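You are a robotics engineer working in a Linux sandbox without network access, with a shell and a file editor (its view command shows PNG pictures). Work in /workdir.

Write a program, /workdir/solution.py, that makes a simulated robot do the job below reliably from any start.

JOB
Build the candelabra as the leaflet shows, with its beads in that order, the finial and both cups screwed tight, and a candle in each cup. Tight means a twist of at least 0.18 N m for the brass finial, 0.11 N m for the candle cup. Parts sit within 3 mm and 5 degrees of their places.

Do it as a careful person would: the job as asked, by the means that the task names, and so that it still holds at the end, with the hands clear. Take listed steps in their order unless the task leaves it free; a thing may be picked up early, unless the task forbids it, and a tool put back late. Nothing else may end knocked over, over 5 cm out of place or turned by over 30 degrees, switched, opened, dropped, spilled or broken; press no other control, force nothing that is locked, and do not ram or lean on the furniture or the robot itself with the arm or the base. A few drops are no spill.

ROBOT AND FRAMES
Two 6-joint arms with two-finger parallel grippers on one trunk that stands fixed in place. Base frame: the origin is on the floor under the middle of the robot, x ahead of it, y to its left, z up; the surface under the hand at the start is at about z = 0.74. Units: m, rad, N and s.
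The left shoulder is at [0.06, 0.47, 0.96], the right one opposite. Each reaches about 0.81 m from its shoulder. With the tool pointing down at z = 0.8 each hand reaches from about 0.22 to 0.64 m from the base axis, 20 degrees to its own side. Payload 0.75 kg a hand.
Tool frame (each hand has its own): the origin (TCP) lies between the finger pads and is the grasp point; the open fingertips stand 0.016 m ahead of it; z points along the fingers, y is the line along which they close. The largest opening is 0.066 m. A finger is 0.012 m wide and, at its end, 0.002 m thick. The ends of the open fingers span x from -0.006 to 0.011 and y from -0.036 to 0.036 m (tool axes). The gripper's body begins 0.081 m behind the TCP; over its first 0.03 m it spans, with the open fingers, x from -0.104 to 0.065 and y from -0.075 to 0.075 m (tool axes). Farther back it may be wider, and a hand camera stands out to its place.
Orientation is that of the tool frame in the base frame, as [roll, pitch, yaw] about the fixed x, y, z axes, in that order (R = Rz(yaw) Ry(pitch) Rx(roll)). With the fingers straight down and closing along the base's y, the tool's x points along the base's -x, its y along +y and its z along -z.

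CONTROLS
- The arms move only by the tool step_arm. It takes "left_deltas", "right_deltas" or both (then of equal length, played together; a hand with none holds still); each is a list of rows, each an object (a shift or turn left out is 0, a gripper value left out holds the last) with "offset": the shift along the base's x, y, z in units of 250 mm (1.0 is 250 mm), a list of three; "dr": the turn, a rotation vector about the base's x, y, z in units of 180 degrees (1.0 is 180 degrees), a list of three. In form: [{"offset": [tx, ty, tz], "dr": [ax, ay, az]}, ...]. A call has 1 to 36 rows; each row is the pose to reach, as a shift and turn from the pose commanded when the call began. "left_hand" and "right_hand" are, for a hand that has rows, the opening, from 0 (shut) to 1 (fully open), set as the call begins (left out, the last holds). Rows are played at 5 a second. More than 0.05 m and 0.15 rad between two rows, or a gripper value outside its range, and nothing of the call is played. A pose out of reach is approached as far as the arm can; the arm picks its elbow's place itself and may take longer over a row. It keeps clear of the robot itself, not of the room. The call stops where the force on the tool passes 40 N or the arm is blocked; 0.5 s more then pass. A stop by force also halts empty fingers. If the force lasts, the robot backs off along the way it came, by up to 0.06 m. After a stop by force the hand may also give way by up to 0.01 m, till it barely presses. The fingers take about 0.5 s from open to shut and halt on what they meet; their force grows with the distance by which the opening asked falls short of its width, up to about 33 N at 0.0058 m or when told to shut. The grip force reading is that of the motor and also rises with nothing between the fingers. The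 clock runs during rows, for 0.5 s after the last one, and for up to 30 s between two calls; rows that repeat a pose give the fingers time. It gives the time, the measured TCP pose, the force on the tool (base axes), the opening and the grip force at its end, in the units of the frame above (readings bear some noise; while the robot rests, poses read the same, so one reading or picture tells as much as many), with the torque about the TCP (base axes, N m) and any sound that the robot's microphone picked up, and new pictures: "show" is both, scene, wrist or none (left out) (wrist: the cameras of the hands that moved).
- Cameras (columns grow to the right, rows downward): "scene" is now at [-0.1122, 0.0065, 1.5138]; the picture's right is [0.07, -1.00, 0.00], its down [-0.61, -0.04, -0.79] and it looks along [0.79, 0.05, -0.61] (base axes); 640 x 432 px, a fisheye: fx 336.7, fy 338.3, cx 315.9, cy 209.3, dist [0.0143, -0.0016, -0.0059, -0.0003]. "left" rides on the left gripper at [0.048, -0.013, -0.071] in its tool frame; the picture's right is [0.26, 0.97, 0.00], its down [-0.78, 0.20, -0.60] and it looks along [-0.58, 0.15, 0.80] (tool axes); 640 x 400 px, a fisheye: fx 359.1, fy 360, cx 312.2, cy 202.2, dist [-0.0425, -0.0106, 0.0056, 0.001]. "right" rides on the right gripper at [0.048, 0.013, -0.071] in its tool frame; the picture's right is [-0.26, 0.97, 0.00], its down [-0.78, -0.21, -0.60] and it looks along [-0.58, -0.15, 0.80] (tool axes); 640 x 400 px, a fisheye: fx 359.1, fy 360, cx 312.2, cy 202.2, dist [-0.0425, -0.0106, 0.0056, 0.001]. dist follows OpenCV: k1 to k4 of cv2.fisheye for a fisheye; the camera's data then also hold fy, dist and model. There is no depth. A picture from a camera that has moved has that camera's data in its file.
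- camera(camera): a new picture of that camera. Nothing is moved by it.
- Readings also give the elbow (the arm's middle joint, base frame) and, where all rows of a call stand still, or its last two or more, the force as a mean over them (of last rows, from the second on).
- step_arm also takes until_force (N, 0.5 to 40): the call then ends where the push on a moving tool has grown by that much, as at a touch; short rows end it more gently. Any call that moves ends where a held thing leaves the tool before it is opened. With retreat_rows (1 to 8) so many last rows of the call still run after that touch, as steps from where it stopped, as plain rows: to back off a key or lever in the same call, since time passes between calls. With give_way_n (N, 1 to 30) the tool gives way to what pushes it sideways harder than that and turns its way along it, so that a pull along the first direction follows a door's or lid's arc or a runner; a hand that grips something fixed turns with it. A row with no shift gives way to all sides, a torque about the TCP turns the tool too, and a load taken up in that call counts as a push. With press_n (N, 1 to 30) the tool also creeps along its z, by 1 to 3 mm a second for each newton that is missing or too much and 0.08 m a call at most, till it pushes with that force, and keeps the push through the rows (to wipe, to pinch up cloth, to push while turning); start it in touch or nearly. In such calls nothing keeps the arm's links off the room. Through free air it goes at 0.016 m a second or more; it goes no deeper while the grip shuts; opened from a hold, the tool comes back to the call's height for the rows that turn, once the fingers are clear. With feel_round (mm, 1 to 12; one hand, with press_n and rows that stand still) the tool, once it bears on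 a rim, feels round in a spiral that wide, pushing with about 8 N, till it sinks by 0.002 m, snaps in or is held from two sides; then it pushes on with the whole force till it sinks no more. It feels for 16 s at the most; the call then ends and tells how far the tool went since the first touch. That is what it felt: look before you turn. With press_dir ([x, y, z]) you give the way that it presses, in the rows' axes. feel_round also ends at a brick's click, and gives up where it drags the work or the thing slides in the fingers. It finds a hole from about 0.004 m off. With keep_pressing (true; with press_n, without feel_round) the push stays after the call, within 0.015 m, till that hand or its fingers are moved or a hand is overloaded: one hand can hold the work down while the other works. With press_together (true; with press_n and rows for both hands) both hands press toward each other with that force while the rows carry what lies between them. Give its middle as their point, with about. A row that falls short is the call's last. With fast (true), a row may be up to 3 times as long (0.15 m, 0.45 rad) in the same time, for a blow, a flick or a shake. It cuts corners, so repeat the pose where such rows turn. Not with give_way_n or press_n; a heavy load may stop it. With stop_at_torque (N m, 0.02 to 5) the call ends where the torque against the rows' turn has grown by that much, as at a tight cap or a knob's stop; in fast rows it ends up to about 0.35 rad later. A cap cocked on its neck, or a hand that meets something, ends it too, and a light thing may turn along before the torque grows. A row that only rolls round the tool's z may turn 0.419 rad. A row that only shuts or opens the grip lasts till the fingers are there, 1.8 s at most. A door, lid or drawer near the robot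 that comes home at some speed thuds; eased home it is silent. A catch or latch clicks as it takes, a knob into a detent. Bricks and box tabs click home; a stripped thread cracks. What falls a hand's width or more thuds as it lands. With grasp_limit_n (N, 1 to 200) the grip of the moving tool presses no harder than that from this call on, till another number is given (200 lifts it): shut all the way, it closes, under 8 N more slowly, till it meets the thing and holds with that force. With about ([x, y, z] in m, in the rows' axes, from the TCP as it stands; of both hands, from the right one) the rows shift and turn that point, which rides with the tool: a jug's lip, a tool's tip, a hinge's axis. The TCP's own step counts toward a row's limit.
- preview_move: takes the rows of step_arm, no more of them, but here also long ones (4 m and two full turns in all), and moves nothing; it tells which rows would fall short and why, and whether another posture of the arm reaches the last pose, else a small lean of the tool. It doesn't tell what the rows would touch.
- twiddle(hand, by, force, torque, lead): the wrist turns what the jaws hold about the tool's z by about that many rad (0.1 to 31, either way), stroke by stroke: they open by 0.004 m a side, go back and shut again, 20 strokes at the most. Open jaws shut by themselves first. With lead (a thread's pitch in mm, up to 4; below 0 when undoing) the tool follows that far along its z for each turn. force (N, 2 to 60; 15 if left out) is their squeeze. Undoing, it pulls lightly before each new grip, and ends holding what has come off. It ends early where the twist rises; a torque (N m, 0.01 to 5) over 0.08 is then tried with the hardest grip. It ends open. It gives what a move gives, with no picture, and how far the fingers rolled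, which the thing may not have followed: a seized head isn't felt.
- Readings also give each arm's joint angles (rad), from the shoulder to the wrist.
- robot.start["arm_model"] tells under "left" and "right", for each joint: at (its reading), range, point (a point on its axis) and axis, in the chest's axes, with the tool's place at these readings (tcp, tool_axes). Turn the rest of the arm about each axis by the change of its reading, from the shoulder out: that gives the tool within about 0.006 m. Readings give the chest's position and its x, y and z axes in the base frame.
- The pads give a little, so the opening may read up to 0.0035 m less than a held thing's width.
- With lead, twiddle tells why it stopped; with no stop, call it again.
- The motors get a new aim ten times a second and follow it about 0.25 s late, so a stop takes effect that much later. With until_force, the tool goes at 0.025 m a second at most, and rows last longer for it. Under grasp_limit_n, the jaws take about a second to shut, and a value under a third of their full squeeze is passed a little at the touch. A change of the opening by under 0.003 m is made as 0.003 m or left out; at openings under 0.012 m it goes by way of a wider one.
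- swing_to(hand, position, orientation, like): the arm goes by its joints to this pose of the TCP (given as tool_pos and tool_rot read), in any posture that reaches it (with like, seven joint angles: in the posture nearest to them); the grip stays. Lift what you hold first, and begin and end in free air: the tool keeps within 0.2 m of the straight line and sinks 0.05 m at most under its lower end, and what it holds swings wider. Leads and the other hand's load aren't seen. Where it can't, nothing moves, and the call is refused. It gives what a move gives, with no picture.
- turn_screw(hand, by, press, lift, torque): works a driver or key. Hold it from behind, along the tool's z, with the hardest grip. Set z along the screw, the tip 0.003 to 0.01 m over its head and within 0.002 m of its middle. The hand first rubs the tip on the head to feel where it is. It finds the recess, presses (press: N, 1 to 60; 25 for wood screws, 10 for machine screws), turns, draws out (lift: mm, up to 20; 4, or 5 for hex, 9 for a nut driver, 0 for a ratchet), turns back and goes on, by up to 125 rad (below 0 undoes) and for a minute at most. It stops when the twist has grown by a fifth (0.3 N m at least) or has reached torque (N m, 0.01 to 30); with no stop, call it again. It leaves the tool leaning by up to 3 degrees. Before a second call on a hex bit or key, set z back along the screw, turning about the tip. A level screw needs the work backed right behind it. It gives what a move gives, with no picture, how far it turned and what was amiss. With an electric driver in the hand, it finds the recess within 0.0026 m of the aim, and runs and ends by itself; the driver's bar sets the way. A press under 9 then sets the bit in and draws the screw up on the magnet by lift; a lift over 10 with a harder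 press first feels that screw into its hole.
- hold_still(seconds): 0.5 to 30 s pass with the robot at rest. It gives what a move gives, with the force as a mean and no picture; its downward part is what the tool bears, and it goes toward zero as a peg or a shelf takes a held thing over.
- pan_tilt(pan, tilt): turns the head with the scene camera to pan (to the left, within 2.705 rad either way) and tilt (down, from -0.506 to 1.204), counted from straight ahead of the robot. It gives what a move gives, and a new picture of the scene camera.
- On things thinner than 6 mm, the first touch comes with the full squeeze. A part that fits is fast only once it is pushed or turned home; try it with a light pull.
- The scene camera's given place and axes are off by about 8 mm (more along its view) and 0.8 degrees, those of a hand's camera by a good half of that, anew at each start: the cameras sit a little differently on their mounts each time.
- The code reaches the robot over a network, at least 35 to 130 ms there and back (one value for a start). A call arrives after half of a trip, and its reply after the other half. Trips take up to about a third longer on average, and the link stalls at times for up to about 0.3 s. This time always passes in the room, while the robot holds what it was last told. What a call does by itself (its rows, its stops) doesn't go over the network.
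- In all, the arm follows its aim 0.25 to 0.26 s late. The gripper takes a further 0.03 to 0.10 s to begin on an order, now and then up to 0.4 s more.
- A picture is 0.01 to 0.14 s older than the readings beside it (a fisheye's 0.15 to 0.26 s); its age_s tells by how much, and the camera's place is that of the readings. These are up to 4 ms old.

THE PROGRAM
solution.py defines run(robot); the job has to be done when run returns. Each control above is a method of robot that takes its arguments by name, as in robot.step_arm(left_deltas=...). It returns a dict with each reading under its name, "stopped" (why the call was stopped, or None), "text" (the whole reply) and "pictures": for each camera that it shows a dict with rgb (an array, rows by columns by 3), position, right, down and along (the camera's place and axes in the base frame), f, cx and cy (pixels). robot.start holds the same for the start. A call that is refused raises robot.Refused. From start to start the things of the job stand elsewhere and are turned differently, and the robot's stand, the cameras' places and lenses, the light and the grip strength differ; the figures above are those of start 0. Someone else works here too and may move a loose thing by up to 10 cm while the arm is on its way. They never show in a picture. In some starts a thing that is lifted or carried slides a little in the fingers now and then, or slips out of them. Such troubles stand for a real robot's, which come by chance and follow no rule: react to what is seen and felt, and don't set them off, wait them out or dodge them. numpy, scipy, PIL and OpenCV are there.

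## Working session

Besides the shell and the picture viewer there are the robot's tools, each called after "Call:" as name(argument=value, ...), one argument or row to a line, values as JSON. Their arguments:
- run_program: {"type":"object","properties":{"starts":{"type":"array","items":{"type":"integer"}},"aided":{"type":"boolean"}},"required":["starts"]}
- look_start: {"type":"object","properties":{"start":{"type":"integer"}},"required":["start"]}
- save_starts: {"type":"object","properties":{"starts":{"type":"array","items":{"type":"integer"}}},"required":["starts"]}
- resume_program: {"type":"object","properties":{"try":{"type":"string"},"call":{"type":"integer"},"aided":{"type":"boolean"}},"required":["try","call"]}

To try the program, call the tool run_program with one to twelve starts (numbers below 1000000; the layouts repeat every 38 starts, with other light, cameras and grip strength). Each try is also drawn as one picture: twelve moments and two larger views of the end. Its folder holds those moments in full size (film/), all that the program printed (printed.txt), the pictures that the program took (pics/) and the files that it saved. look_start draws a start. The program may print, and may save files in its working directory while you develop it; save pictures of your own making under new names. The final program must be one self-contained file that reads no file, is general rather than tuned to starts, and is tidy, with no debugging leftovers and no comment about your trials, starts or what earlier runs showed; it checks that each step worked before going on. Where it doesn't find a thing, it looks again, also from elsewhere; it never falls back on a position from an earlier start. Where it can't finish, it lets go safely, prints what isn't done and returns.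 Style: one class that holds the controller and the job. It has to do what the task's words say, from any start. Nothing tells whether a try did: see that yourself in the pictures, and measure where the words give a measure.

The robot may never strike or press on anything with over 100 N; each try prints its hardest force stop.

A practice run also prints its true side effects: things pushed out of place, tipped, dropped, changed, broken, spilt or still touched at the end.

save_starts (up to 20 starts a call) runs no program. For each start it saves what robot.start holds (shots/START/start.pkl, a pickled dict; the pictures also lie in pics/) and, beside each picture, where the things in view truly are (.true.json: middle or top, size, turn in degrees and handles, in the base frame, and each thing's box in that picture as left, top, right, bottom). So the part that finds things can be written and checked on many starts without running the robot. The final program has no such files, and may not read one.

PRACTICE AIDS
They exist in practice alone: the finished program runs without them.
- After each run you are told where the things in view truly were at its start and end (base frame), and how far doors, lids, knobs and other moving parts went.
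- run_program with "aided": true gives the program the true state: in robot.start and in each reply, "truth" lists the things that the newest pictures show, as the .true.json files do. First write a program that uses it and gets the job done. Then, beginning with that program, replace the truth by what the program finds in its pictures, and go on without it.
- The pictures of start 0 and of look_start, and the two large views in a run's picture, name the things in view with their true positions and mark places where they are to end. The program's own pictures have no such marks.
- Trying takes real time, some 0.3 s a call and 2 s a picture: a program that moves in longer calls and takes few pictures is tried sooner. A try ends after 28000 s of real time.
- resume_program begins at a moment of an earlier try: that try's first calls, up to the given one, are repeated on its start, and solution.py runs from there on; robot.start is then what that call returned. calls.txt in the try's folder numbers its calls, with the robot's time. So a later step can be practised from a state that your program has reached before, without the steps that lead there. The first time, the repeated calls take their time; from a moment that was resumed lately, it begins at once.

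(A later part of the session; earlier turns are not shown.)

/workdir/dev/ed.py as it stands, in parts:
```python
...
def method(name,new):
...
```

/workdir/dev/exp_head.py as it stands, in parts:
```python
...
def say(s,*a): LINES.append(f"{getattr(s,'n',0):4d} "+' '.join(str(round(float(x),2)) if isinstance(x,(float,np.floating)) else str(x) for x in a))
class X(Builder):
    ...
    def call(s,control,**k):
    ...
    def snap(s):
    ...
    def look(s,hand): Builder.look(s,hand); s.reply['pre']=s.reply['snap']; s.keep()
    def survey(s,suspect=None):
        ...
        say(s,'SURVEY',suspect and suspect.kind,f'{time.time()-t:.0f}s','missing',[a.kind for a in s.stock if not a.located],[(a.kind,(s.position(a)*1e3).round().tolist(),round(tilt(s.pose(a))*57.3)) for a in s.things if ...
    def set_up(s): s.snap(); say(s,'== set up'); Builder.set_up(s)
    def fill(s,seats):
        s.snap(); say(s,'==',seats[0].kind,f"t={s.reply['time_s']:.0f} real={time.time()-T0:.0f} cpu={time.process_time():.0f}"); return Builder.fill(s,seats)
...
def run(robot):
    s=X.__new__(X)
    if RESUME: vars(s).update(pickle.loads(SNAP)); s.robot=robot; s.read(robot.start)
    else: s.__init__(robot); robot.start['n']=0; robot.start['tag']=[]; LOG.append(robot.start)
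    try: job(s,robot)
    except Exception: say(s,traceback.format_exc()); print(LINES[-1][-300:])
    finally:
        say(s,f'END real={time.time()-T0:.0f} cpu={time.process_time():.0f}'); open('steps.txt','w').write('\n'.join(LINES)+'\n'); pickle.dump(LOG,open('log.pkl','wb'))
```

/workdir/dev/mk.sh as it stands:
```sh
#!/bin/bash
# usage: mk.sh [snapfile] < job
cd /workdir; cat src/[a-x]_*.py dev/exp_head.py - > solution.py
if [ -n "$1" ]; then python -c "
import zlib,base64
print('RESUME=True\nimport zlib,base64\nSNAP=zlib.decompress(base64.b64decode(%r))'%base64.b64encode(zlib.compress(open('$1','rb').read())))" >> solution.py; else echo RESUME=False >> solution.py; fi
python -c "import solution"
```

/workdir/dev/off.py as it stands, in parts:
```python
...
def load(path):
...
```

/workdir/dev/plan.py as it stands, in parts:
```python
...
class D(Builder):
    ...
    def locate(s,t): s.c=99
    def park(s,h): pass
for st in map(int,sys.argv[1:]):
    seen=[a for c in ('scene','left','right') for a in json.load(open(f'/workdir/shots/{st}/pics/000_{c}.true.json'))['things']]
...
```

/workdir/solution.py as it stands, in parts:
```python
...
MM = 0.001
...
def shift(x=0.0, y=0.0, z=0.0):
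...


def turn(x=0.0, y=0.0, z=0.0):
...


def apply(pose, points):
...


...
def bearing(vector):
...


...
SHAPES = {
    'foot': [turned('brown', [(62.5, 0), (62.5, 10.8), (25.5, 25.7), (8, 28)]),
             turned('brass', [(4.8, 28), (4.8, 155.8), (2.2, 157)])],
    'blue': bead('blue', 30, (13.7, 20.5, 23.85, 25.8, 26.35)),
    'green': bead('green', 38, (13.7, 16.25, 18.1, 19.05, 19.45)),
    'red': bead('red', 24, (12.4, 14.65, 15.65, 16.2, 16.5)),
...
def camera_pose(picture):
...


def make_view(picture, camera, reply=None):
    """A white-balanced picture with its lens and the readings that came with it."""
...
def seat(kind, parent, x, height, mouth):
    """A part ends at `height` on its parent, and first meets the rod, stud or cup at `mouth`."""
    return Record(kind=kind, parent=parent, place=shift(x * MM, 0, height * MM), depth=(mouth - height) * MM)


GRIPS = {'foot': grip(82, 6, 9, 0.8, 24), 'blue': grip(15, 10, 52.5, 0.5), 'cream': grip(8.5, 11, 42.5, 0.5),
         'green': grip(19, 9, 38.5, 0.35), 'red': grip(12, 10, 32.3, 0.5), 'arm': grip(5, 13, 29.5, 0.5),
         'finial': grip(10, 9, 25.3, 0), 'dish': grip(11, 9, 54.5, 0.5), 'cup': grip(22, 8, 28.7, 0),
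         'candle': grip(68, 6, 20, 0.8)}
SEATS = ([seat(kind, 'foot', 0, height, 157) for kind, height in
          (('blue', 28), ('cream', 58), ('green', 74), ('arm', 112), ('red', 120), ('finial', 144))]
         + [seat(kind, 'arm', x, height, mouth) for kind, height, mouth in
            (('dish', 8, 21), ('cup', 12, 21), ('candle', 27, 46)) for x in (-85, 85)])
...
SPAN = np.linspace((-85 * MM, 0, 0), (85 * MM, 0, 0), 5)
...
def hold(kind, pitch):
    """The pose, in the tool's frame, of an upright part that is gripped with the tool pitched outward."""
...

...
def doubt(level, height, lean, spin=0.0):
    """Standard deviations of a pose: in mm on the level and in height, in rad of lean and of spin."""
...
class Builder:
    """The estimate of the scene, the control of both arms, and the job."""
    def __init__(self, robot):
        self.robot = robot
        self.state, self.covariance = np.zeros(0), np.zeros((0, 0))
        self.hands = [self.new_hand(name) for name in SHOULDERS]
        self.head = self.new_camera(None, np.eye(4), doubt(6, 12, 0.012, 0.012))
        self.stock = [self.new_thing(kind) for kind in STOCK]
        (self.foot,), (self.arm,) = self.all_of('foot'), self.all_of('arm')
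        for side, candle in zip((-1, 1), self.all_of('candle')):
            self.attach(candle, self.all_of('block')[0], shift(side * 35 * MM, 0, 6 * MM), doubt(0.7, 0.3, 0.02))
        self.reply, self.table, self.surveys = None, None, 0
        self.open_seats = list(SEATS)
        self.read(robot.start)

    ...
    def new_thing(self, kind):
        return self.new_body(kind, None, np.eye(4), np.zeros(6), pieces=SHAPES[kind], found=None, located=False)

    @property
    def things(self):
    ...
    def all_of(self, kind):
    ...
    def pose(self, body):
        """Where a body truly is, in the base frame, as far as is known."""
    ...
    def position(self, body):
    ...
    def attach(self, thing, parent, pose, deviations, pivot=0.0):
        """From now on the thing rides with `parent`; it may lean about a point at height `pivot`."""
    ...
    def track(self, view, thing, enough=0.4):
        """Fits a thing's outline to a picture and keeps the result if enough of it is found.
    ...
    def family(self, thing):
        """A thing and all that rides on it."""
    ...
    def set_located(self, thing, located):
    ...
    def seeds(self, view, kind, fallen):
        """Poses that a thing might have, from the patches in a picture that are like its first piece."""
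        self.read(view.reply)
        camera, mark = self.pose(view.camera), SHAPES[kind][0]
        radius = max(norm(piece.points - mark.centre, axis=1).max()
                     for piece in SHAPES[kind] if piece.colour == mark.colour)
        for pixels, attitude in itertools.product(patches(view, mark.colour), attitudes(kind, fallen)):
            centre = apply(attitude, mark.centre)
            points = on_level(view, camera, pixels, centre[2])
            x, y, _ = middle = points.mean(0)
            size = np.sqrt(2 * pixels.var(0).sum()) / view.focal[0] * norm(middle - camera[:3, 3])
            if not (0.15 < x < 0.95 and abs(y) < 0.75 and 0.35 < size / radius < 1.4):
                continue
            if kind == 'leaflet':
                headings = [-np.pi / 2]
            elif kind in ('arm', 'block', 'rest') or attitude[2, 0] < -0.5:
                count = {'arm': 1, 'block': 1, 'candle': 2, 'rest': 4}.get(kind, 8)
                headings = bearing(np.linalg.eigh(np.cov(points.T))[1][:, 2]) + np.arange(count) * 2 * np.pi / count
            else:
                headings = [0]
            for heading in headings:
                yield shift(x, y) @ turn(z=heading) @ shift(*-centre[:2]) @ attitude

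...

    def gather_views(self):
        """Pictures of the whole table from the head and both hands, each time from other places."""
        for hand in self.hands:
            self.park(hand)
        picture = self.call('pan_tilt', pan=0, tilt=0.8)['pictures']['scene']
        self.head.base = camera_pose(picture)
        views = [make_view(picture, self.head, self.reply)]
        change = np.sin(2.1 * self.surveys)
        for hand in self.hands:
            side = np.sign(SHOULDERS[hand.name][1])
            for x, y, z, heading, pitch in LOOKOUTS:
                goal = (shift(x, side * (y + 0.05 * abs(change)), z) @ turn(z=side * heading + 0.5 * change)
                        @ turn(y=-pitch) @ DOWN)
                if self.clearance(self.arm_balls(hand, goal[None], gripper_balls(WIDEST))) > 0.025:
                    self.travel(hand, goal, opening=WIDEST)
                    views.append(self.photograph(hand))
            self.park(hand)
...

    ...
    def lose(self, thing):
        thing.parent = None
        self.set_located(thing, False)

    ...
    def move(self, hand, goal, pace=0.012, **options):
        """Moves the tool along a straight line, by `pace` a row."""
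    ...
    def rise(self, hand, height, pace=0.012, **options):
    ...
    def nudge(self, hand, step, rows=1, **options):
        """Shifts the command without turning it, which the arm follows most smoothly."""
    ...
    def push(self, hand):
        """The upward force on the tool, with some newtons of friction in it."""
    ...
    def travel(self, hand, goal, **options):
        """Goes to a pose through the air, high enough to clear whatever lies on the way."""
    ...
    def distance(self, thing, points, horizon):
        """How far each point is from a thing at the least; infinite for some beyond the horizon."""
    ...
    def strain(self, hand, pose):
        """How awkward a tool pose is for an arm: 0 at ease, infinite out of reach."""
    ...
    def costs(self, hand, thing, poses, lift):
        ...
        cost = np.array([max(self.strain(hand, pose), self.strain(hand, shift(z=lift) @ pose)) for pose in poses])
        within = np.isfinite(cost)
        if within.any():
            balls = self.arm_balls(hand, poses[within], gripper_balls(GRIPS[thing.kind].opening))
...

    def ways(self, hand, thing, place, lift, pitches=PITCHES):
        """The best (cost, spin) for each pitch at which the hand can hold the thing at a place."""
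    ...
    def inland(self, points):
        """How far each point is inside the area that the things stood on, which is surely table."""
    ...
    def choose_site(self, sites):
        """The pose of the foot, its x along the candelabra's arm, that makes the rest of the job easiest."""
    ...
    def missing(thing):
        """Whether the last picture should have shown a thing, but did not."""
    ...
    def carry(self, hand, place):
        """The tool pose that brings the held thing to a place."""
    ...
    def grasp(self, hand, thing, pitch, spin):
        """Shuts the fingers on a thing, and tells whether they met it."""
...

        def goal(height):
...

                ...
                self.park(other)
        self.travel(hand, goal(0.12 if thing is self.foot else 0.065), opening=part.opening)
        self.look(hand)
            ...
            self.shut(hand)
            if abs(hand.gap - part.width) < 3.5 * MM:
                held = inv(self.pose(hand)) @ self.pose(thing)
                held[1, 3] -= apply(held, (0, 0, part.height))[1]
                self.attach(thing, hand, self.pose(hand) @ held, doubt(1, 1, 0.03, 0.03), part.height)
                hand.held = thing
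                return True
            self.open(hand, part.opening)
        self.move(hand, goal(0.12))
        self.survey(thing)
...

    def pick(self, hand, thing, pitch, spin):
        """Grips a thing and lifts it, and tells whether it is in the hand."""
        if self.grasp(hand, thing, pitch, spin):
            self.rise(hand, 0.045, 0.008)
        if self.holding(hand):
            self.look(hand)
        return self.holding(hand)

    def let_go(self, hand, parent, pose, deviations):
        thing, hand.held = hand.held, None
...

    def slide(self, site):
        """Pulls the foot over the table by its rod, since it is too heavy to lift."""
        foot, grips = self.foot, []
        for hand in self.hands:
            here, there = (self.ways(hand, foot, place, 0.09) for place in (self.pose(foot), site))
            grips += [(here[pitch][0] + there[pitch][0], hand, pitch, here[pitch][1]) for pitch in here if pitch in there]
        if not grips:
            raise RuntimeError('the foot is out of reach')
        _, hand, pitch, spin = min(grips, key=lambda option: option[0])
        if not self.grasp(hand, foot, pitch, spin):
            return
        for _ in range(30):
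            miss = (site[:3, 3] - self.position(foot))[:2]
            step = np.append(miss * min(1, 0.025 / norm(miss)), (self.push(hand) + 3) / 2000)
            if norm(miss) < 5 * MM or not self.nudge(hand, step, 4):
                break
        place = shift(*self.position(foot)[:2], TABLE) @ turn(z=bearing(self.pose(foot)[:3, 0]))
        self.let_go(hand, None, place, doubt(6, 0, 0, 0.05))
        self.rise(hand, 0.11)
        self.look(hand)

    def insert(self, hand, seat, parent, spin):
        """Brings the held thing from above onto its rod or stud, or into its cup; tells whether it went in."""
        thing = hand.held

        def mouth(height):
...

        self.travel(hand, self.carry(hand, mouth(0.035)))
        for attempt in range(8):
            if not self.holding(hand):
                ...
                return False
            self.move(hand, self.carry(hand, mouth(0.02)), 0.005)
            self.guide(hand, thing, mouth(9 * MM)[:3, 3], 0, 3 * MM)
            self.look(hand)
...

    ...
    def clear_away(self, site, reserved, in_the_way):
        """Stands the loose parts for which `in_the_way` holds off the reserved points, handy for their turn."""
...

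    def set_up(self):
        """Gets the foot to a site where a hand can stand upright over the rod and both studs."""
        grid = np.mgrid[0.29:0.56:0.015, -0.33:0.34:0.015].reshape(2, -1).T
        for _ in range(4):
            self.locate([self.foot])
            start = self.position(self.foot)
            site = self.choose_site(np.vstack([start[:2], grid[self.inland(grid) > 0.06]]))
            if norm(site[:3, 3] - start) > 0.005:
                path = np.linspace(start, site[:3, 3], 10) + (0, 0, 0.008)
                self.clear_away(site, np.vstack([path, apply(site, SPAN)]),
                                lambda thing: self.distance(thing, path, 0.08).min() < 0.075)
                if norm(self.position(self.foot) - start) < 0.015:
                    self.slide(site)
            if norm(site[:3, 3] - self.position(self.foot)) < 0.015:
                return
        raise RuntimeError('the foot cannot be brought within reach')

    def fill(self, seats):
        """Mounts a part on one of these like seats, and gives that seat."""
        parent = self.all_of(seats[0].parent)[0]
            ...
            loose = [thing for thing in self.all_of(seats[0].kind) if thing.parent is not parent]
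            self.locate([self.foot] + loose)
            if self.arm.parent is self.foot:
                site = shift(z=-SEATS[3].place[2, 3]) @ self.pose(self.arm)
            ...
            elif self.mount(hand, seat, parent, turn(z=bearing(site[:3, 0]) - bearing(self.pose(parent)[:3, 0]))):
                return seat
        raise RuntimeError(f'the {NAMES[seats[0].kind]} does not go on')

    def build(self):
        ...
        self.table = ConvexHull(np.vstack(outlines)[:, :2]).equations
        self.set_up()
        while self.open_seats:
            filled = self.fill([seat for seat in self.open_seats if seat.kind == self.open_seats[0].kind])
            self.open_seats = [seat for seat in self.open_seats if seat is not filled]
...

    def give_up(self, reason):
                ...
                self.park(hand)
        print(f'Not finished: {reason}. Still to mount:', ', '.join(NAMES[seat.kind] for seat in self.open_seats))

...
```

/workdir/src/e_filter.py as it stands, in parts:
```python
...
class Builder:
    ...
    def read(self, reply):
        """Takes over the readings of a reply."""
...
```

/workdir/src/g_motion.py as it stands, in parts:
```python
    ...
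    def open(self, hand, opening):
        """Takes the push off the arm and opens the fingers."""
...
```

```bash
cd /workdir; export OMP_NUM_THREADS=1; cat > dev/jump.py <<'E'
exec(open('/workdir/dev/off.py').read())
for f in sorted(f for a in sys.argv[1:] for f in glob.glob(f'/workdir/runs/{a}_start*/log.pkl')):
    L=pickle.load(open(f,'rb')); seen={}; touched=[]; out=[]
    for i,r in enumerate(L):
        for h in('left','right'):
            if r[h+'_finger_force']>5: touched.append(r[h+'_tool_pos'][:2])
        for a in (r.get('truth',[]) if r['pictures'] else []):
            k=a['name']; p=np.array(a['centre'][:2]); S=seen.setdefault(k,[]); n=2 if k in('drip dish','beeswax candle','candle cup','test tile') else 1
            m=[s for s in S if norm(s[0]-p)<.012]
            if m: m[0][1]=i
            else:
                if len(S)>=n and not any(norm(p-t)<.03 for t in touched): out.append((i,round(r['time_s']),k,p.round(3).tolist(),[(s[0].round(3).tolist(),s[1]) for s in S][-n:]))
                S.append([p,i])
    if out: print(f.split('/')[-2],out)
E
python dev/jump.py 007 021 022 023 025 026 | cut -c1-400
```

```text
025_start0 [(61, 114, 'drip dish', [11.455, 2.8], [([0.457, -0.271], 48), ([0.282, 0.036], 48)])]
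026_start27 [(33, 87, 'green clay bead', [0.495, 0.226], [([0.429, 0.197], 30)])]
```

```bash
cd /workdir; export OMP_NUM_THREADS=1 OPENBLAS_NUM_THREADS=1; python - <<'E'
import sys; sys.path.insert(0,'dev'); from ed import *
sub('''            if abs(hand.gap - part.width) < 3.5 * MM:
                held = inv(self.pose(hand)) @ self.pose(thing)
                held[1, 3] -= apply(held, (0, 0, part.height))[1]
                self.attach(thing, hand, self.pose(hand) @ held, doubt(1, 1, 0.03, 0.03), part.height)
                hand.held = thing
                return True
            self.open(hand, part.opening)
''','''            if abs(hand.gap - part.width) < 3.5 * MM:
                return True
            self.open(hand, part.opening)
            self.bad_grips.append(goal(0))
''')
sub("goal(0.12 if thing is self.foot else 0.065)","goal(0.12 if thing in self.family(self.foot) else 0.065)")
sub('''        if self.grasp(hand, thing, pitch, spin):
            self.rise(hand, 0.045, 0.008)
''','''        if self.grasp(hand, thing, pitch, spin):
            held, height = inv(self.pose(hand)) @ self.pose(thing), GRIPS[thing.kind].height
            held[1, 3] -= apply(held, (0, 0, height))[1]
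            self.attach(thing, hand, self.pose(hand) @ held, doubt(1, 1, 0.03, 0.03), height)
            hand.held = thing
            self.rise(hand, 0.045, 0.008)
''')
method('slide','''
    def slide(self, site):
        """Pulls the foot over the table by its rod, or a bead on that, since it is too heavy to lift."""
        foot, way = self.foot, shift(*site[:2, 3] - self.position(self.foot)[:2])
        handle = next((thing for thing in self.family(foot) if thing.kind == 'green'), foot)
        grips = [(cost + self.strain(hand, way @ self.pose(handle) @ turn(z=spin) @ inv(hold(handle.kind, pitch))),
                  hand, pitch, spin) for hand in self.hands
                 for pitch, (cost, spin) in self.ways(hand, handle, self.pose(handle), 0.09).items()]
        cost, hand, pitch, spin = min(grips, key=lambda option: option[0], default=(np.inf, None, None, None))
        if np.isinf(cost):
            raise RuntimeError('the foot is out of reach')
        if not self.grasp(hand, handle, pitch, spin):
            return
        offset = self.position(foot) - self.position(hand)
        for _ in range(30):
            miss = (site[:3, 3] - offset - self.position(hand))[:2]
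            step = np.append(miss * min(1, 0.025 / norm(miss)), (self.push(hand) + 3) / 2000)
            if norm(miss) < 5 * MM or not self.nudge(hand, step, 4):
                break
        moved = (self.position(hand) + offset - self.position(foot))[:2]
        self.attach(foot, None, shift(*moved) @ self.pose(foot), doubt(6, 0, 0, 0.05))
        self.open(hand, GRIPS[handle.kind].opening)
        self.rise(hand, 0.11)
        self.look(hand)
''')
sub('''        self.travel(hand, self.carry(hand, mouth(0.035)))
''','''        # The first look is from a little aside, where the held thing does not hide its seat.
        self.travel(hand, self.carry(hand, mouth(0.035)) @ shift(-GRIPS[thing.kind].width / 2, 0, -5 * MM))
''')
sub('''            self.move(hand, self.carry(hand, mouth(0.02)), 0.005)
''','''            self.move(hand, self.carry(hand, mouth(0.02)), 0.006)
''')
sub('''        within = np.isfinite(cost)
''','''        for bad in self.bad_grips:
            cost += 2 * (norm((poses - bad)[:, :3, 3], axis=1) < 0.02) * (poses[:, :3, 0] @ bad[:3, 0] > 0.8)
        within = np.isfinite(cost)
''')
sub('''        self.reply, self.table, self.surveys = None, None, 0
        self.open_seats = list(SEATS)
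''','''        self.reply, self.table, self.site, self.surveys, self.bad_grips = None, None, np.zeros(3), 0, []
''')
sub('''np.zeros(6), pieces=SHAPES[kind], found=None, located=False)
''','''np.zeros(6), pieces=SHAPES[kind],
                             found=None, located=False, seat=None)
''')
sub('''        thing.parent = None
        self.set_located(thing, False)''','''        thing.parent = thing.seat = None
        self.set_located(thing, False)''')
sub('''        picture = self.call('pan_tilt', pan=0, tilt=0.8)['pictures']['scene']
        self.head.base = camera_pose(picture)
        views = [make_view(picture, self.head, self.reply)]
        change = np.sin(2.1 * self.surveys)
''','''        picture = self.call('pan_tilt', pan=0, tilt=0.8)['pictures']['scene']
        self.head.base = camera_pose(picture)
        return make_view(picture, self.head, self.reply)

    def gather_views(self):
        """Pictures of the whole table from the head and both hands, each time from other places."""
        views, change = [self.overview()], np.sin(2.1 * self.surveys)
''')
sub('''    def gather_views(self):
        """Pictures of the whole table from the head and both hands, each time from other places."""
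        for hand''','''    def overview(self):
        """The head's view of the table, with the hands out of the way."""
        for hand''')
sub("                headings = [0]\n","                headings = [bearing(self.pose(self.foot)[:3, 0])]\n")
method('set_up','''
    def set_up(self):
        """Gets the foot to a site where a hand can stand upright over the rod and both studs."""
        grid = np.mgrid[0.29:0.56:0.015, -0.33:0.34:0.015].reshape(2, -1).T
        for _ in range(6):
            self.locate([self.foot])
            start = self.position(self.foot)
            if norm(self.site - start) < 0.02 + 0.02 * (len(self.family(self.foot)) > 1):
                return
            site = self.choose_site(np.vstack([start[:2], grid[self.inland(grid) > 0.06]]))
            self.site = site[:3, 3]
            if norm(self.site - start) > 0.005:
                path = np.linspace(start, self.site, 10) + (0, 0, 0.008)
                self.clear_away(site, np.vstack([path, apply(site, SPAN)]),
                                lambda thing: self.distance(thing, path, 0.08).min() < 0.075)
                if norm(self.position(self.foot) - start) < 0.015:
                    self.slide(site)
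        raise RuntimeError('the foot cannot be brought within reach')
''')
sub('''        """Mounts a part on one of these like seats, and gives that seat."""''','''        """Mounts a part on one of these like seats."""''')
sub('''            self.locate([self.foot] + loose)
''','''            self.set_up()
            self.locate(loose)
''')
sub('''                return seat
''','''                thing.seat = seat
                return
''')
method('build','''
    def open_seats(self):
        return [seat for seat in SEATS if not any(thing.seat is seat for thing in self.stock)]

    def inspect(self):
        """A last look, with the hands clear, at the candles, since they sit loosely."""
        for candle in self.all_of('candle'):
            candle.found = self.track(self.overview(), candle)
            if self.missing(candle):
                self.survey(candle)

    def build(self):
        self.locate([thing for thing in self.stock if thing.kind in GRIPS])
        outlines = [apply(self.pose(thing), piece.points) for thing in self.things for piece in thing.pieces]
        self.table = ConvexHull(np.vstack(outlines)[:, :2]).equations
        while seats := self.open_seats():
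            self.fill([seat for seat in seats if seat.kind == seats[0].kind])
            if not self.open_seats():
                self.inspect()
''')
sub("for seat in self.open_seats))","for seat in self.open_seats()))")
sub("    return Record(kind=kind, parent=parent, place=","    return Record(kind=kind, parent=parent, x=x, place=")
sub("not any(thing.seat is seat for thing in self.stock)]","all(thing.seat != seat.x for thing in self.all_of(seat.kind))]")
sub("thing.seat = seat\n","thing.seat = seat.x\n")
t=open('dev/exp_head.py').read().replace("    def set_up(s): s.snap(); say(s,'== set up'); Builder.set_up(s)\n","    def inspect(s): Builder.inspect(s); say(s,'inspect',*[c.found for c in s.all_of('candle')])\n")
t=t.replace("print(LINES[-1][-300:])","print(LINES[-1][-80:])")
open('dev/exp_head.py','w').write(t)
E
python dev/plan.py 22 15; dev/mk.sh <<'E'
def job(s,robot): s.build()
E
python -m pyflakes solution.py 2>&1 | head
```

```text
python3.13: No module named pyflakes
Traceback (most recent call last):
  File "/workdir/dev/plan.py", line 26, in <module>
    try: b.build()
         ~~~~~~~^^
  File "<string>", line 1420, in build
  File "<string>", line 1409, in inspect
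  File "<string>", line 780, in overview
  File "<string>", line 824, in call
AttributeError: 'types.SimpleNamespace' object has no attribute 'pan_tilt'
```

```bash
cd /workdir; export OMP_NUM_THREADS=1 OPENBLAS_NUM_THREADS=1; python - <<'E'
import sys; sys.path.insert(0,'dev'); from ed import *
sub("    return Record(kind=kind, parent=parent, x=x, place=","    return Record(kind=kind, parent=parent, place=")
sub("all(thing.seat != seat.x for thing in self.all_of(seat.kind))]","not any(thing.seat is seat for thing in self.stock)]")
sub("thing.seat = seat.x\n","thing.seat = seat\n")
t=open('dev/exp_head.py').read().replace("    try: job(s,robot)","    for t in s.stock: t.seat=t.seat and next(q for q in SEATS if q.kind==t.kind and (q.place==t.seat.place).all())\n    try: job(s,robot)")
open('dev/exp_head.py','w').write(t)
t=open('dev/plan.py').read().replace("    def park(s,h): pass","    def park(s,h): pass\n    def inspect(s): pass")
open('dev/plan.py','w').write(t)
E
python dev/plan.py 22; dev/mk.sh <<'E'
def job(s,robot): s.build()
E
```

```text
22 5s dish:l0>(0.49,0.27) SLIDE0.10>(0.33,0.18)
```

Call:
run_program(
  starts=[59,69,1,2,3,4,5,6,8,10],
  aided=true,
)

```text
start 59: the program ran to its end; ended at 695 s after 573 calls; force stops 0; side effects: none; picture: runs/027_start59/film.png
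truly, at the start (base frame, m): candelabra foot middle [0.258, -0.044, 0.818], turned -133.0 degrees; blue clay bead middle [0.292, 0.309, 0.755], turned 6.0 degrees; cream clay bead middle [0.203, 0.332, 0.748], turned -115.0 degrees; green clay bead middle [0.226, 0.2, 0.759], turned 43.0 degrees; candelabra arm middle [0.504, 0.159, 0.76], turned -102.0 degrees; red clay bead middle [0.314, 0.139, 0.752], turned -96.0 degrees; drip dish middle [0.449, -0.03, 0.746], turned 87.0 degrees; beeswax candle middle [0.526, -0.203, 0.795], turned -63.0 degrees; drip dish middle [0.409, -0.165, 0.746], turned -103.0 degrees; beeswax candle middle [0.558, -0.265, 0.795], turned -63.0 degrees; brass finial middle [0.436, 0.081, 0.756], turned 143.0 degrees; candle cup middle [0.48, -0.114, 0.757], turned -110.0 degrees; candle cup middle [0.334, -0.381, 0.757], turned 74.0 degrees; candle block middle [0.542, -0.234, 0.753], turned -63.0 degrees; arm rest middle [0.495, 0.253, 0.747], turned -82.0 degrees; leaflet middle [0.678, 0.074, 0.873], turned -96.0 degrees
truly, at the end (base frame, m): candelabra foot middle [0.287, -0.076, 0.818], turned -129.0 degrees; blue clay bead middle [0.287, -0.076, 0.783], turned 130.0 degrees; cream clay bead middle [0.288, -0.076, 0.806], turned 102.0 degrees; green clay bead middle [0.288, -0.076, 0.833], turned 161.0 degrees; candelabra arm middle [0.287, -0.076, 0.862], turned -60.0 degrees; red clay bead middle [0.287, -0.076, 0.872], turned -101.0 degrees; drip dish middle [0.449, -0.03, 0.746], turned 87.0 degrees; beeswax candle middle [0.526, -0.203, 0.795], turned -63.0 degrees; drip dish middle [0.429, -0.211, 0.746], turned -112.0 degrees; beeswax candle middle [0.558, -0.265, 0.795], turned -63.0 degrees; brass finial middle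 [0.398, -0.021, 0.752], turned -34.0 degrees; candle cup middle [0.48, -0.114, 0.757], turned -110.0 degrees; candle cup middle [0.334, -0.381, 0.757], turned 74.0 degrees
 {NAMES[thing.kind]} is out of reach')
RuntimeError: the finial is out of reach

start 69: the program ran to its end; ended at 659 s after 594 calls; force stops 0; side effects: candle finial is still touched; picture: runs/027_start69/film.png
truly, at the start (base frame, m): candelabra foot middle [0.45, 0.144, 0.818], turned -5.0 degrees; blue clay bead middle [0.605, 0.065, 0.755], turned -1.0 degrees; cream clay bead middle [0.385, 0.508, 0.748], turned -133.0 degrees; green clay bead middle [0.378, 0.261, 0.759], turned 63.0 degrees; candelabra arm middle [0.595, 0.244, 0.764], turned 78.0 degrees; red clay bead middle [0.378, 0.411, 0.752], turned -53.0 degrees; drip dish middle [0.693, -0.174, 0.746], turned 151.0 degrees; beeswax candle middle [0.538, -0.013, 0.795], turned -85.0 degrees; drip dish middle [0.482, -0.216, 0.746], turned 47.0 degrees; beeswax candle middle [0.543, -0.083, 0.795], turned -85.0 degrees; brass finial middle [0.451, 0.404, 0.756], turned -32.0 degrees; candle cup middle [0.421, -0.029, 0.757], turned 151.0 degrees; candle cup middle [0.429, 0.029, 0.757], turned 146.0 degrees; arm rest middle [0.595, 0.307, 0.747], turned -81.0 degrees; candle block middle [0.54, -0.048, 0.753], turned -85.0 degrees
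truly, at the end (base frame, m): candelabra foot middle [0.432, 0.224, 0.818], turned 31.0 degrees; blue clay bead middle [0.431, 0.224, 0.783], turned 5.0 degrees; cream clay bead middle [0.432, 0.224, 0.806], turned -173.0 degrees; green clay bead middle [0.432, 0.224, 0.833], turned 59.0 degrees; candelabra arm middle [0.432, 0.224, 0.862], turned -66.0 degrees; red clay bead middle [0.432, 0.224, 0.872], turned -79.0 degrees; drip dish middle [0.693, -0.174, 0.746], turned 151.0 degrees; beeswax candle middle [0.538, -0.013, 0.795], turned -85.0 degrees; drip dish middle [0.482, -0.216, 0.746], turned 47.0 degrees; beeswax candle middle [0.543, -0.083, 0.795], turned -85.0 degrees; brass finial middle [0.432, 0.224, 0.899], turned -62.0 degrees; candle cup middle [0.421, -0.029, 0.757], turned 151.0 degrees; candle cup middle [0.429, 0.029, 0.757], turned 146.0 degrees; arm rest middle [0.595, 0.307, 0.747], turned -81.0 degrees; candle block middle [0.54, -0.048, 0.753], turned -85.0 degrees; leaflet middle [0.834, 0.107, 0.873], turned -84.0 degrees
                                       ~^^^
IndexError: list index out of range

start 1: the program ran to its end; ended at 714 s after 605 calls; force stops 0; side effects: candle finial is still touched; picture: runs/027_start1/film.png
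truly, at the start (base frame, m): candelabra foot middle [0.365, 0.057, 0.818], turned -82.0 degrees; blue clay bead middle [0.424, 0.345, 0.755], turned -138.0 degrees; cream clay bead middle [0.306, 0.274, 0.748], turned -95.0 degrees; green clay bead middle [0.349, 0.186, 0.759], turned -54.0 degrees; candelabra arm middle [0.492, 0.183, 0.754], turned -174.0 degrees; red clay bead middle [0.585, 0.292, 0.752], turned 68.0 degrees; drip dish middle [0.232, 0.172, 0.746], turned -105.0 degrees; beeswax candle middle [0.453, -0.227, 0.795], turned -76.0 degrees; drip dish middle [0.288, -0.238, 0.746], turned 106.0 degrees; beeswax candle middle [0.47, -0.295, 0.795], turned -76.0 degrees; brass finial middle [0.245, 0.022, 0.756], turned -107.0 degrees; candle cup middle [0.518, 0.0, 0.757], turned -125.0 degrees; candle cup middle [0.414, -0.053, 0.757], turned -73.0 degrees; arm rest middle [0.519, 0.213, 0.747], turned -85.0 degrees; candle block middle [0.462, -0.261, 0.753], turned -76.0 degrees
truly, at the end (base frame, m): candelabra foot middle [0.301, 0.02, 0.818], turned -86.0 degrees; blue clay bead middle [0.301, 0.02, 0.783], turned 171.0 degrees; cream clay bead middle [0.302, 0.02, 0.806], turned -126.0 degrees; green clay bead middle [0.302, 0.02, 0.833], turned -77.0 degrees; candelabra arm middle [0.302, 0.02, 0.862], turned 86.0 degrees; red clay bead middle [0.301, 0.02, 0.872], turned 20.0 degrees; drip dish middle [0.43, 0.093, 0.746], turned 22.0 degrees; beeswax candle middle [0.453, -0.227, 0.795], turned -76.0 degrees; drip dish middle [0.288, -0.238, 0.746], turned 106.0 degrees; beeswax candle middle [0.47, -0.295, 0.795], turned -76.0 degrees; brass finial middle [0.301, 0.02, 0.899], turned -3.0 degrees; candle cup middle [0.414, -0.053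, 0.757], turned -73.0 degrees; arm rest middle [0.519, 0.213, 0.747], turned -85.0 degrees; candle block middle [0.462, -0.261, 0.753], turned -76.0 degrees; leaflet middle [0.71, -0.075, 0.873], turned -85.0 degrees
                                       ~^^^
IndexError: list index out of range

start 2: the program ran to its end; ended at 649 s after 562 calls; force stops 0; side effects: candle finial is still touched; picture: runs/027_start2/film.png
truly, at the start (base frame, m): candelabra foot middle [0.389, 0.007, 0.818], turned 76.0 degrees; blue clay bead middle [0.477, -0.125, 0.755], turned 179.0 degrees; cream clay bead middle [0.247, 0.277, 0.748], turned 55.0 degrees; green clay bead middle [0.289, 0.15, 0.759], turned -107.0 degrees; candelabra arm middle [0.466, 0.299, 0.753], turned 29.0 degrees; red clay bead middle [0.443, 0.154, 0.752], turned -45.0 degrees; drip dish middle [0.346, -0.126, 0.746], turned 82.0 degrees; beeswax candle middle [0.546, -0.268, 0.795], turned -110.0 degrees; drip dish middle [0.377, -0.247, 0.746], turned -122.0 degrees; beeswax candle middle [0.521, -0.334, 0.795], turned -110.0 degrees; brass finial middle [0.424, 0.422, 0.756], turned -136.0 degrees; candle cup middle [0.4, -0.368, 0.757], turned 135.0 degrees; candle cup middle [0.473, -0.191, 0.757], turned -105.0 degrees; candle block middle [0.534, -0.301, 0.753], turned -110.0 degrees; leaflet middle [0.724, -0.006, 0.873], turned -86.0 degrees; arm rest middle [0.549, 0.311, 0.747], turned -62.0 degrees
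truly, at the end (base frame, m): candelabra foot middle [0.341, 0.056, 0.818], turned 81.0 degrees; blue clay bead middle [0.341, 0.056, 0.783], turned 171.0 degrees; cream clay bead middle [0.341, 0.056, 0.806], turned 80.0 degrees; green clay bead middle [0.341, 0.056, 0.833], turned -141.0 degrees; candelabra arm middle [0.341, 0.057, 0.862], turned -147.0 degrees; red clay bead middle [0.341, 0.056, 0.872], turned -81.0 degrees; drip dish middle [0.346, -0.126, 0.746], turned 82.0 degrees; beeswax candle middle [0.546, -0.268, 0.795], turned -110.0 degrees; drip dish middle [0.377, -0.247, 0.746], turned -122.0 degrees; beeswax candle middle [0.521, -0.334, 0.795], turned -110.0 degrees; brass finial middle [0.341, 0.056, 0.899], turned 164.0 degrees; candle cup middle [0.4, -0.368, 0.757], turned 135.0 degrees; candle cup middle [0.473, -0.191, 0.757], turned -105.0 degrees; arm rest middle [0.549, 0.311, 0.747], turned -62.0 degrees; leaflet middle [0.724, -0.006, 0.873], turned -86.0 degrees; candle block middle [0.534, -0.301, 0.753], turned -110.0 degrees
                                       ~^^^
IndexError: list index out of range

start 3: the program ran to its end; ended at 420 s after 273 calls; force stops 0; side effects: none; picture: runs/027_start3/film.png
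truly, at the start (base frame, m): candelabra foot middle [0.473, -0.018, 0.818], turned -92.0 degrees; blue clay bead middle [0.387, 0.187, 0.755], turned 137.0 degrees; cream clay bead middle [0.328, 0.094, 0.748], turned -117.0 degrees; green clay bead middle [0.304, 0.194, 0.759], turned -41.0 degrees; candelabra arm middle [0.483, 0.403, 0.75], turned -171.0 degrees; red clay bead middle [0.278, 0.29, 0.752], turned 68.0 degrees; drip dish middle [0.402, -0.194, 0.746], turned -8.0 degrees; beeswax candle middle [0.49, -0.16, 0.795], turned -72.0 degrees; drip dish middle [0.324, -0.285, 0.746], turned 15.0 degrees; beeswax candle middle [0.511, -0.227, 0.795], turned -72.0 degrees; brass finial middle [0.254, 0.036, 0.756], turned -77.0 degrees; candle cup middle [0.329, -0.06, 0.757], turned 152.0 degrees; candle cup middle [0.522, 0.145, 0.757], turned -138.0 degrees; candle block middle [0.501, -0.194, 0.753], turned -72.0 degrees
truly, at the end (base frame, m): candelabra foot middle [0.319, 0.067, 0.818], turned 140.0 degrees; blue clay bead middle [0.869, -0.506, 0.755], turned -12.0 degrees; cream clay bead middle [0.224, 0.068, 0.748], turned 180.0 degrees; green clay bead middle [0.304, 0.194, 0.759], turned -41.0 degrees; candelabra arm middle [0.483, 0.403, 0.75], turned -171.0 degrees; red clay bead middle [0.278, 0.29, 0.752], turned 68.0 degrees; drip dish middle [0.402, -0.194, 0.746], turned -8.0 degrees; beeswax candle middle [0.49, -0.16, 0.795], turned -72.0 degrees; drip dish middle [0.324, -0.285, 0.746], turned 15.0 degrees; beeswax candle middle [0.511, -0.227, 0.795], turned -72.0 degrees; brass finial middle [0.361, 0.272, 0.756], turned -66.0 degrees; candle cup middle [0.423, 0.273, 0.757], turned -2.0 degrees; candle cup middle [0.574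, 0.272, 0.757], turned -130.0 degrees; arm rest middle [0.5, 0.295, 0.747], turned -88.0 degrees; candle block middle [0.501, -0.194, 0.753], turned -72.0 degrees; leaflet middle [0.718, 0.065, 0.873], turned -102.0 degrees
AMES[thing.kind]} is out of reach')
RuntimeError: the blue bead is out of reach

start 4: the program ran to its end; ended at 655 s after 561 calls; force stops 0; side effects: candle finial is still touched; picture: runs/027_start4/film.png
truly, at the start (base frame, m): candelabra foot middle [0.492, 0.034, 0.818], turned 43.0 degrees; blue clay bead middle [0.442, 0.204, 0.755], turned 24.0 degrees; cream clay bead middle [0.288, 0.223, 0.748], turned 113.0 degrees; green clay bead middle [0.356, 0.292, 0.759], turned 87.0 degrees; candelabra arm middle [0.511, 0.34, 0.758], turned 0.0 degrees; red clay bead middle [0.546, 0.234, 0.752], turned 67.0 degrees; drip dish middle [0.299, 0.09, 0.746], turned 109.0 degrees; beeswax candle middle [0.465, -0.231, 0.795], turned -110.0 degrees; drip dish middle [0.303, -0.106, 0.746], turned 124.0 degrees; beeswax candle middle [0.44, -0.297, 0.795], turned -110.0 degrees; brass finial middle [0.29, 0.009, 0.756], turned 121.0 degrees; candle cup middle [0.339, -0.192, 0.757], turned -17.0 degrees; candle cup middle [0.448, -0.096, 0.757], turned 164.0 degrees; candle block middle [0.453, -0.264, 0.753], turned -110.0 degrees; arm rest middle [0.626, 0.283, 0.747], turned -77.0 degrees
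truly, at the end (base frame, m): candelabra foot middle [0.337, 0.119, 0.818], turned 43.0 degrees; blue clay bead middle [0.338, 0.12, 0.783], turned -27.0 degrees; cream clay bead middle [0.337, 0.12, 0.806], turned 75.0 degrees; green clay bead middle [0.338, 0.119, 0.833], turned 63.0 degrees; candelabra arm middle [0.338, 0.12, 0.862], turned -7.0 degrees; red clay bead middle [0.338, 0.12, 0.872], turned 34.0 degrees; drip dish middle [0.49, 0.274, 0.746], turned 114.0 degrees; beeswax candle middle [0.465, -0.231, 0.795], turned -110.0 degrees; drip dish middle [0.303, -0.106, 0.746], turned 124.0 degrees; beeswax candle middle [0.44, -0.297, 0.795], turned -110.0 degrees; brass finial middle [0.337, 0.119, 0.899], turned 125.0 degrees; candle cup middle [0.339, -0.192, 0.757], turned -17.0 degrees; candle cup middle [0.448, -0.096, 0.757], turned 164.0 degrees; arm rest middle [0.626, 0.283, 0.747], turned -77.0 degrees; candle block middle [0.453, -0.264, 0.753], turned -110.0 degrees
                                       ~^^^
IndexError: list index out of range

start 5: the program ran to its end; ended at 615 s after 562 calls; force stops 0; side effects: candle finial is still touched; picture: runs/027_start5/film.png
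truly, at the start (base frame, m): candelabra foot middle [0.46, 0.05, 0.818], turned -90.0 degrees; blue clay bead middle [0.421, 0.211, 0.755], turned -36.0 degrees; cream clay bead middle [0.435, 0.306, 0.748], turned -161.0 degrees; green clay bead middle [0.289, 0.11, 0.759], turned 20.0 degrees; candelabra arm middle [0.58, 0.101, 0.75], turned -73.0 degrees; red clay bead middle [0.306, 0.207, 0.752], turned 48.0 degrees; drip dish middle [0.324, -0.053, 0.746], turned 163.0 degrees; beeswax candle middle [0.572, -0.169, 0.795], turned -77.0 degrees; drip dish middle [0.466, -0.255, 0.746], turned 35.0 degrees; beeswax candle middle [0.588, -0.237, 0.795], turned -77.0 degrees; brass finial middle [0.492, 0.174, 0.756], turned -61.0 degrees; candle cup middle [0.464, -0.066, 0.757], turned -32.0 degrees; candle cup middle [0.527, -0.064, 0.757], turned 44.0 degrees; candle block middle [0.58, -0.203, 0.753], turned -77.0 degrees; arm rest middle [0.545, 0.29, 0.747], turned -90.0 degrees
truly, at the end (base frame, m): candelabra foot middle [0.347, 0.025, 0.818], turned -97.0 degrees; blue clay bead middle [0.347, 0.025, 0.783], turned -86.0 degrees; cream clay bead middle [0.346, 0.024, 0.806], turned 139.0 degrees; green clay bead middle [0.346, 0.025, 0.833], turned 41.0 degrees; candelabra arm middle [0.346, 0.025, 0.862], turned -110.0 degrees; red clay bead middle [0.346, 0.025, 0.872], turned -1.0 degrees; drip dish middle [0.432, -0.151, 0.746], turned 142.0 degrees; beeswax candle middle [0.572, -0.169, 0.795], turned -77.0 degrees; drip dish middle [0.466, -0.255, 0.746], turned 35.0 degrees; beeswax candle middle [0.588, -0.237, 0.795], turned -77.0 degrees; brass finial middle [0.347, 0.025, 0.899], turned -100.0 degrees; candle cup middle [0.464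, -0.066, 0.757], turned -32.0 degrees; candle cup middle [0.527, -0.064, 0.757], turned 44.0 degrees; candle block middle [0.58, -0.203, 0.753], turned -77.0 degrees; arm rest middle [0.545, 0.29, 0.747], turned -90.0 degrees; leaflet middle [0.758, -0.024, 0.873], turned -88.0 degrees
                                       ~^^^
IndexError: list index out of range

start 6: the program ran to its end; ended at 638 s after 544 calls; force stops 0; side effects: candle finial is still touched; picture: runs/027_start6/film.png
truly, at the start (base frame, m): candelabra foot middle [0.48, -0.046, 0.818], turned 152.0 degrees; blue clay bead middle [0.542, 0.105, 0.755], turned 69.0 degrees; cream clay bead middle [0.407, 0.15, 0.748], turned 155.0 degrees; green clay bead middle [0.471, 0.25, 0.759], turned -100.0 degrees; candelabra arm middle [0.376, 0.417, 0.75], turned -85.0 degrees; red clay bead middle [0.492, 0.407, 0.752], turned -5.0 degrees; drip dish middle [0.325, 0.167, 0.746], turned -20.0 degrees; beeswax candle middle [0.536, -0.19, 0.795], turned -93.0 degrees; drip dish middle [0.406, -0.285, 0.746], turned 166.0 degrees; beeswax candle middle [0.532, -0.26, 0.795], turned -93.0 degrees; brass finial middle [0.314, -0.206, 0.756], turned -11.0 degrees; candle cup middle [0.334, -0.001, 0.757], turned -39.0 degrees; candle cup middle [0.437, -0.366, 0.757], turned 72.0 degrees; candle block middle [0.534, -0.225, 0.753], turned -93.0 degrees; arm rest middle [0.545, 0.29, 0.747], turned -90.0 degrees; leaflet middle [0.726, -0.042, 0.873], turned -80.0 degrees
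truly, at the end (base frame, m): candelabra foot middle [0.364, -0.042, 0.818], turned 141.0 degrees; blue clay bead middle [0.364, -0.042, 0.783], turned 45.0 degrees; cream clay bead middle [0.364, -0.041, 0.806], turned 80.0 degrees; green clay bead middle [0.364, -0.042, 0.833], turned 173.0 degrees; candelabra arm middle [0.364, -0.042, 0.862], turned 104.0 degrees; red clay bead middle [0.364, -0.041, 0.872], turned -119.0 degrees; drip dish middle [0.325, 0.167, 0.746], turned -20.0 degrees; beeswax candle middle [0.536, -0.19, 0.795], turned -93.0 degrees; drip dish middle [0.406, -0.285, 0.746], turned 166.0 degrees; beeswax candle middle [0.532, -0.26, 0.795], turned -93.0 degrees; brass finial middle [0.364, -0.042, 0.899], turned -43.0 degrees; candle cup middle [0.491, -0.33, 0.757], turned -69.0 degrees; candle cup middle [0.437, -0.366, 0.757], turned 72.0 degrees; candle block middle [0.534, -0.225, 0.753], turned -93.0 degrees; leaflet middle [0.726, -0.042, 0.873], turned -80.0 degrees; arm rest middle [0.545, 0.29, 0.747], turned -90.0 degrees
                                       ~^^^
IndexError: list index out of range

start 8: the program ran to its end; ended at 624 s after 570 calls; force stops 0; side effects: candle finial is still touched; picture: runs/027_start8/film.png
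truly, at the start (base frame, m): candelabra foot middle [0.388, 0.072, 0.818], turned 79.0 degrees; blue clay bead middle [0.232, 0.304, 0.755], turned 173.0 degrees; cream clay bead middle [0.258, 0.224, 0.748], turned 106.0 degrees; green clay bead middle [0.451, 0.35, 0.759], turned 105.0 degrees; candelabra arm middle [0.541, 0.296, 0.75], turned -85.0 degrees; red clay bead middle [0.339, 0.327, 0.752], turned 131.0 degrees; drip dish middle [0.356, -0.286, 0.746], turned -131.0 degrees; beeswax candle middle [0.493, -0.135, 0.795], turned -119.0 degrees; drip dish middle [0.521, 0.016, 0.746], turned 119.0 degrees; beeswax candle middle [0.458, -0.196, 0.795], turned -119.0 degrees; brass finial middle [0.372, -0.144, 0.756], turned -3.0 degrees; candle cup middle [0.311, -0.159, 0.757], turned 152.0 degrees; candle cup middle [0.339, -0.068, 0.757], turned 150.0 degrees; candle block middle [0.475, -0.166, 0.753], turned -119.0 degrees; arm rest middle [0.491, 0.232, 0.747], turned -107.0 degrees; leaflet middle [0.716, 0.025, 0.873], turned -100.0 degrees
truly, at the end (base frame, m): candelabra foot middle [0.311, 0.087, 0.818], turned 82.0 degrees; blue clay bead middle [0.311, 0.088, 0.783], turned 123.0 degrees; cream clay bead middle [0.311, 0.088, 0.806], turned 88.0 degrees; green clay bead middle [0.312, 0.088, 0.833], turned 59.0 degrees; candelabra arm middle [0.312, 0.088, 0.862], turned 151.0 degrees; red clay bead middle [0.311, 0.088, 0.872], turned 94.0 degrees; drip dish middle [0.356, -0.286, 0.746], turned -131.0 degrees; beeswax candle middle [0.493, -0.135, 0.795], turned -119.0 degrees; drip dish middle [0.521, 0.016, 0.746], turned 119.0 degrees; beeswax candle middle [0.458, -0.196, 0.795], turned -119.0 degrees; brass finial middle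 [0.311, 0.087, 0.899], turned -49.0 degrees; candle cup middle [0.311, -0.159, 0.757], turned 152.0 degrees; candle cup middle [0.339, -0.068, 0.757], turned 150.0 degrees; arm rest middle [0.489, 0.232, 0.747], turned -106.0 degrees; candle block middle [0.475, -0.166, 0.753], turned -119.0 degrees; leaflet middle [0.716, 0.025, 0.873], turned -100.0 degrees
                                       ~^^^
IndexError: list index out of range

start 10: the program ran to its end; ended at 666 s after 578 calls; force stops 0; side effects: candle finial is still touched; picture: runs/027_start10/film.png
truly, at the start (base frame, m): candelabra foot middle [0.373, -0.044, 0.818], turned 133.0 degrees; blue clay bead middle [0.554, -0.067, 0.755], turned 146.0 degrees; cream clay bead middle [0.403, 0.124, 0.748], turned 25.0 degrees; green clay bead middle [0.514, 0.322, 0.759], turned 131.0 degrees; candelabra arm middle [0.653, 0.264, 0.75], turned 85.0 degrees; red clay bead middle [0.613, -0.14, 0.752], turned -92.0 degrees; drip dish middle [0.373, -0.367, 0.746], turned -92.0 degrees; beeswax candle middle [0.543, -0.309, 0.795], turned -77.0 degrees; drip dish middle [0.665, -0.348, 0.746], turned 87.0 degrees; beeswax candle middle [0.558, -0.378, 0.795], turned -77.0 degrees; brass finial middle [0.532, 0.027, 0.756], turned -132.0 degrees; candle cup middle [0.635, 0.015, 0.757], turned -152.0 degrees; candle cup middle [0.543, -0.171, 0.757], turned 124.0 degrees; candle block middle [0.55, -0.344, 0.753], turned -77.0 degrees; arm rest middle [0.595, 0.19, 0.747], turned -90.0 degrees
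truly, at the end (base frame, m): candelabra foot middle [0.375, -0.041, 0.818], turned 128.0 degrees; blue clay bead middle [0.375, -0.041, 0.783], turned 147.0 degrees; cream clay bead middle [0.375, -0.04, 0.806], turned 51.0 degrees; green clay bead middle [0.375, -0.041, 0.833], turned 33.0 degrees; candelabra arm middle [0.375, -0.041, 0.862], turned 114.0 degrees; red clay bead middle [0.375, -0.041, 0.872], turned -78.0 degrees; drip dish middle [0.373, -0.367, 0.746], turned -92.0 degrees; beeswax candle middle [0.543, -0.309, 0.795], turned -77.0 degrees; drip dish middle [0.665, -0.348, 0.746], turned 87.0 degrees; beeswax candle middle [0.558, -0.378, 0.795], turned -77.0 degrees; brass finial middle [0.375, -0.041, 0.899], turned -54.0 degrees; candle cup middle [0.635, 0.015, 0.757], turned -152.0 degrees; candle cup middle [0.543, -0.171, 0.757], turned 124.0 degrees; arm rest middle [0.595, 0.19, 0.747], turned -90.0 degrees; candle block middle [0.55, -0.344, 0.753], turned -77.0 degrees; leaflet middle [0.818, -0.065, 0.873], turned -88.0 degrees
                                       ~^^^
IndexError: list index out of range
```

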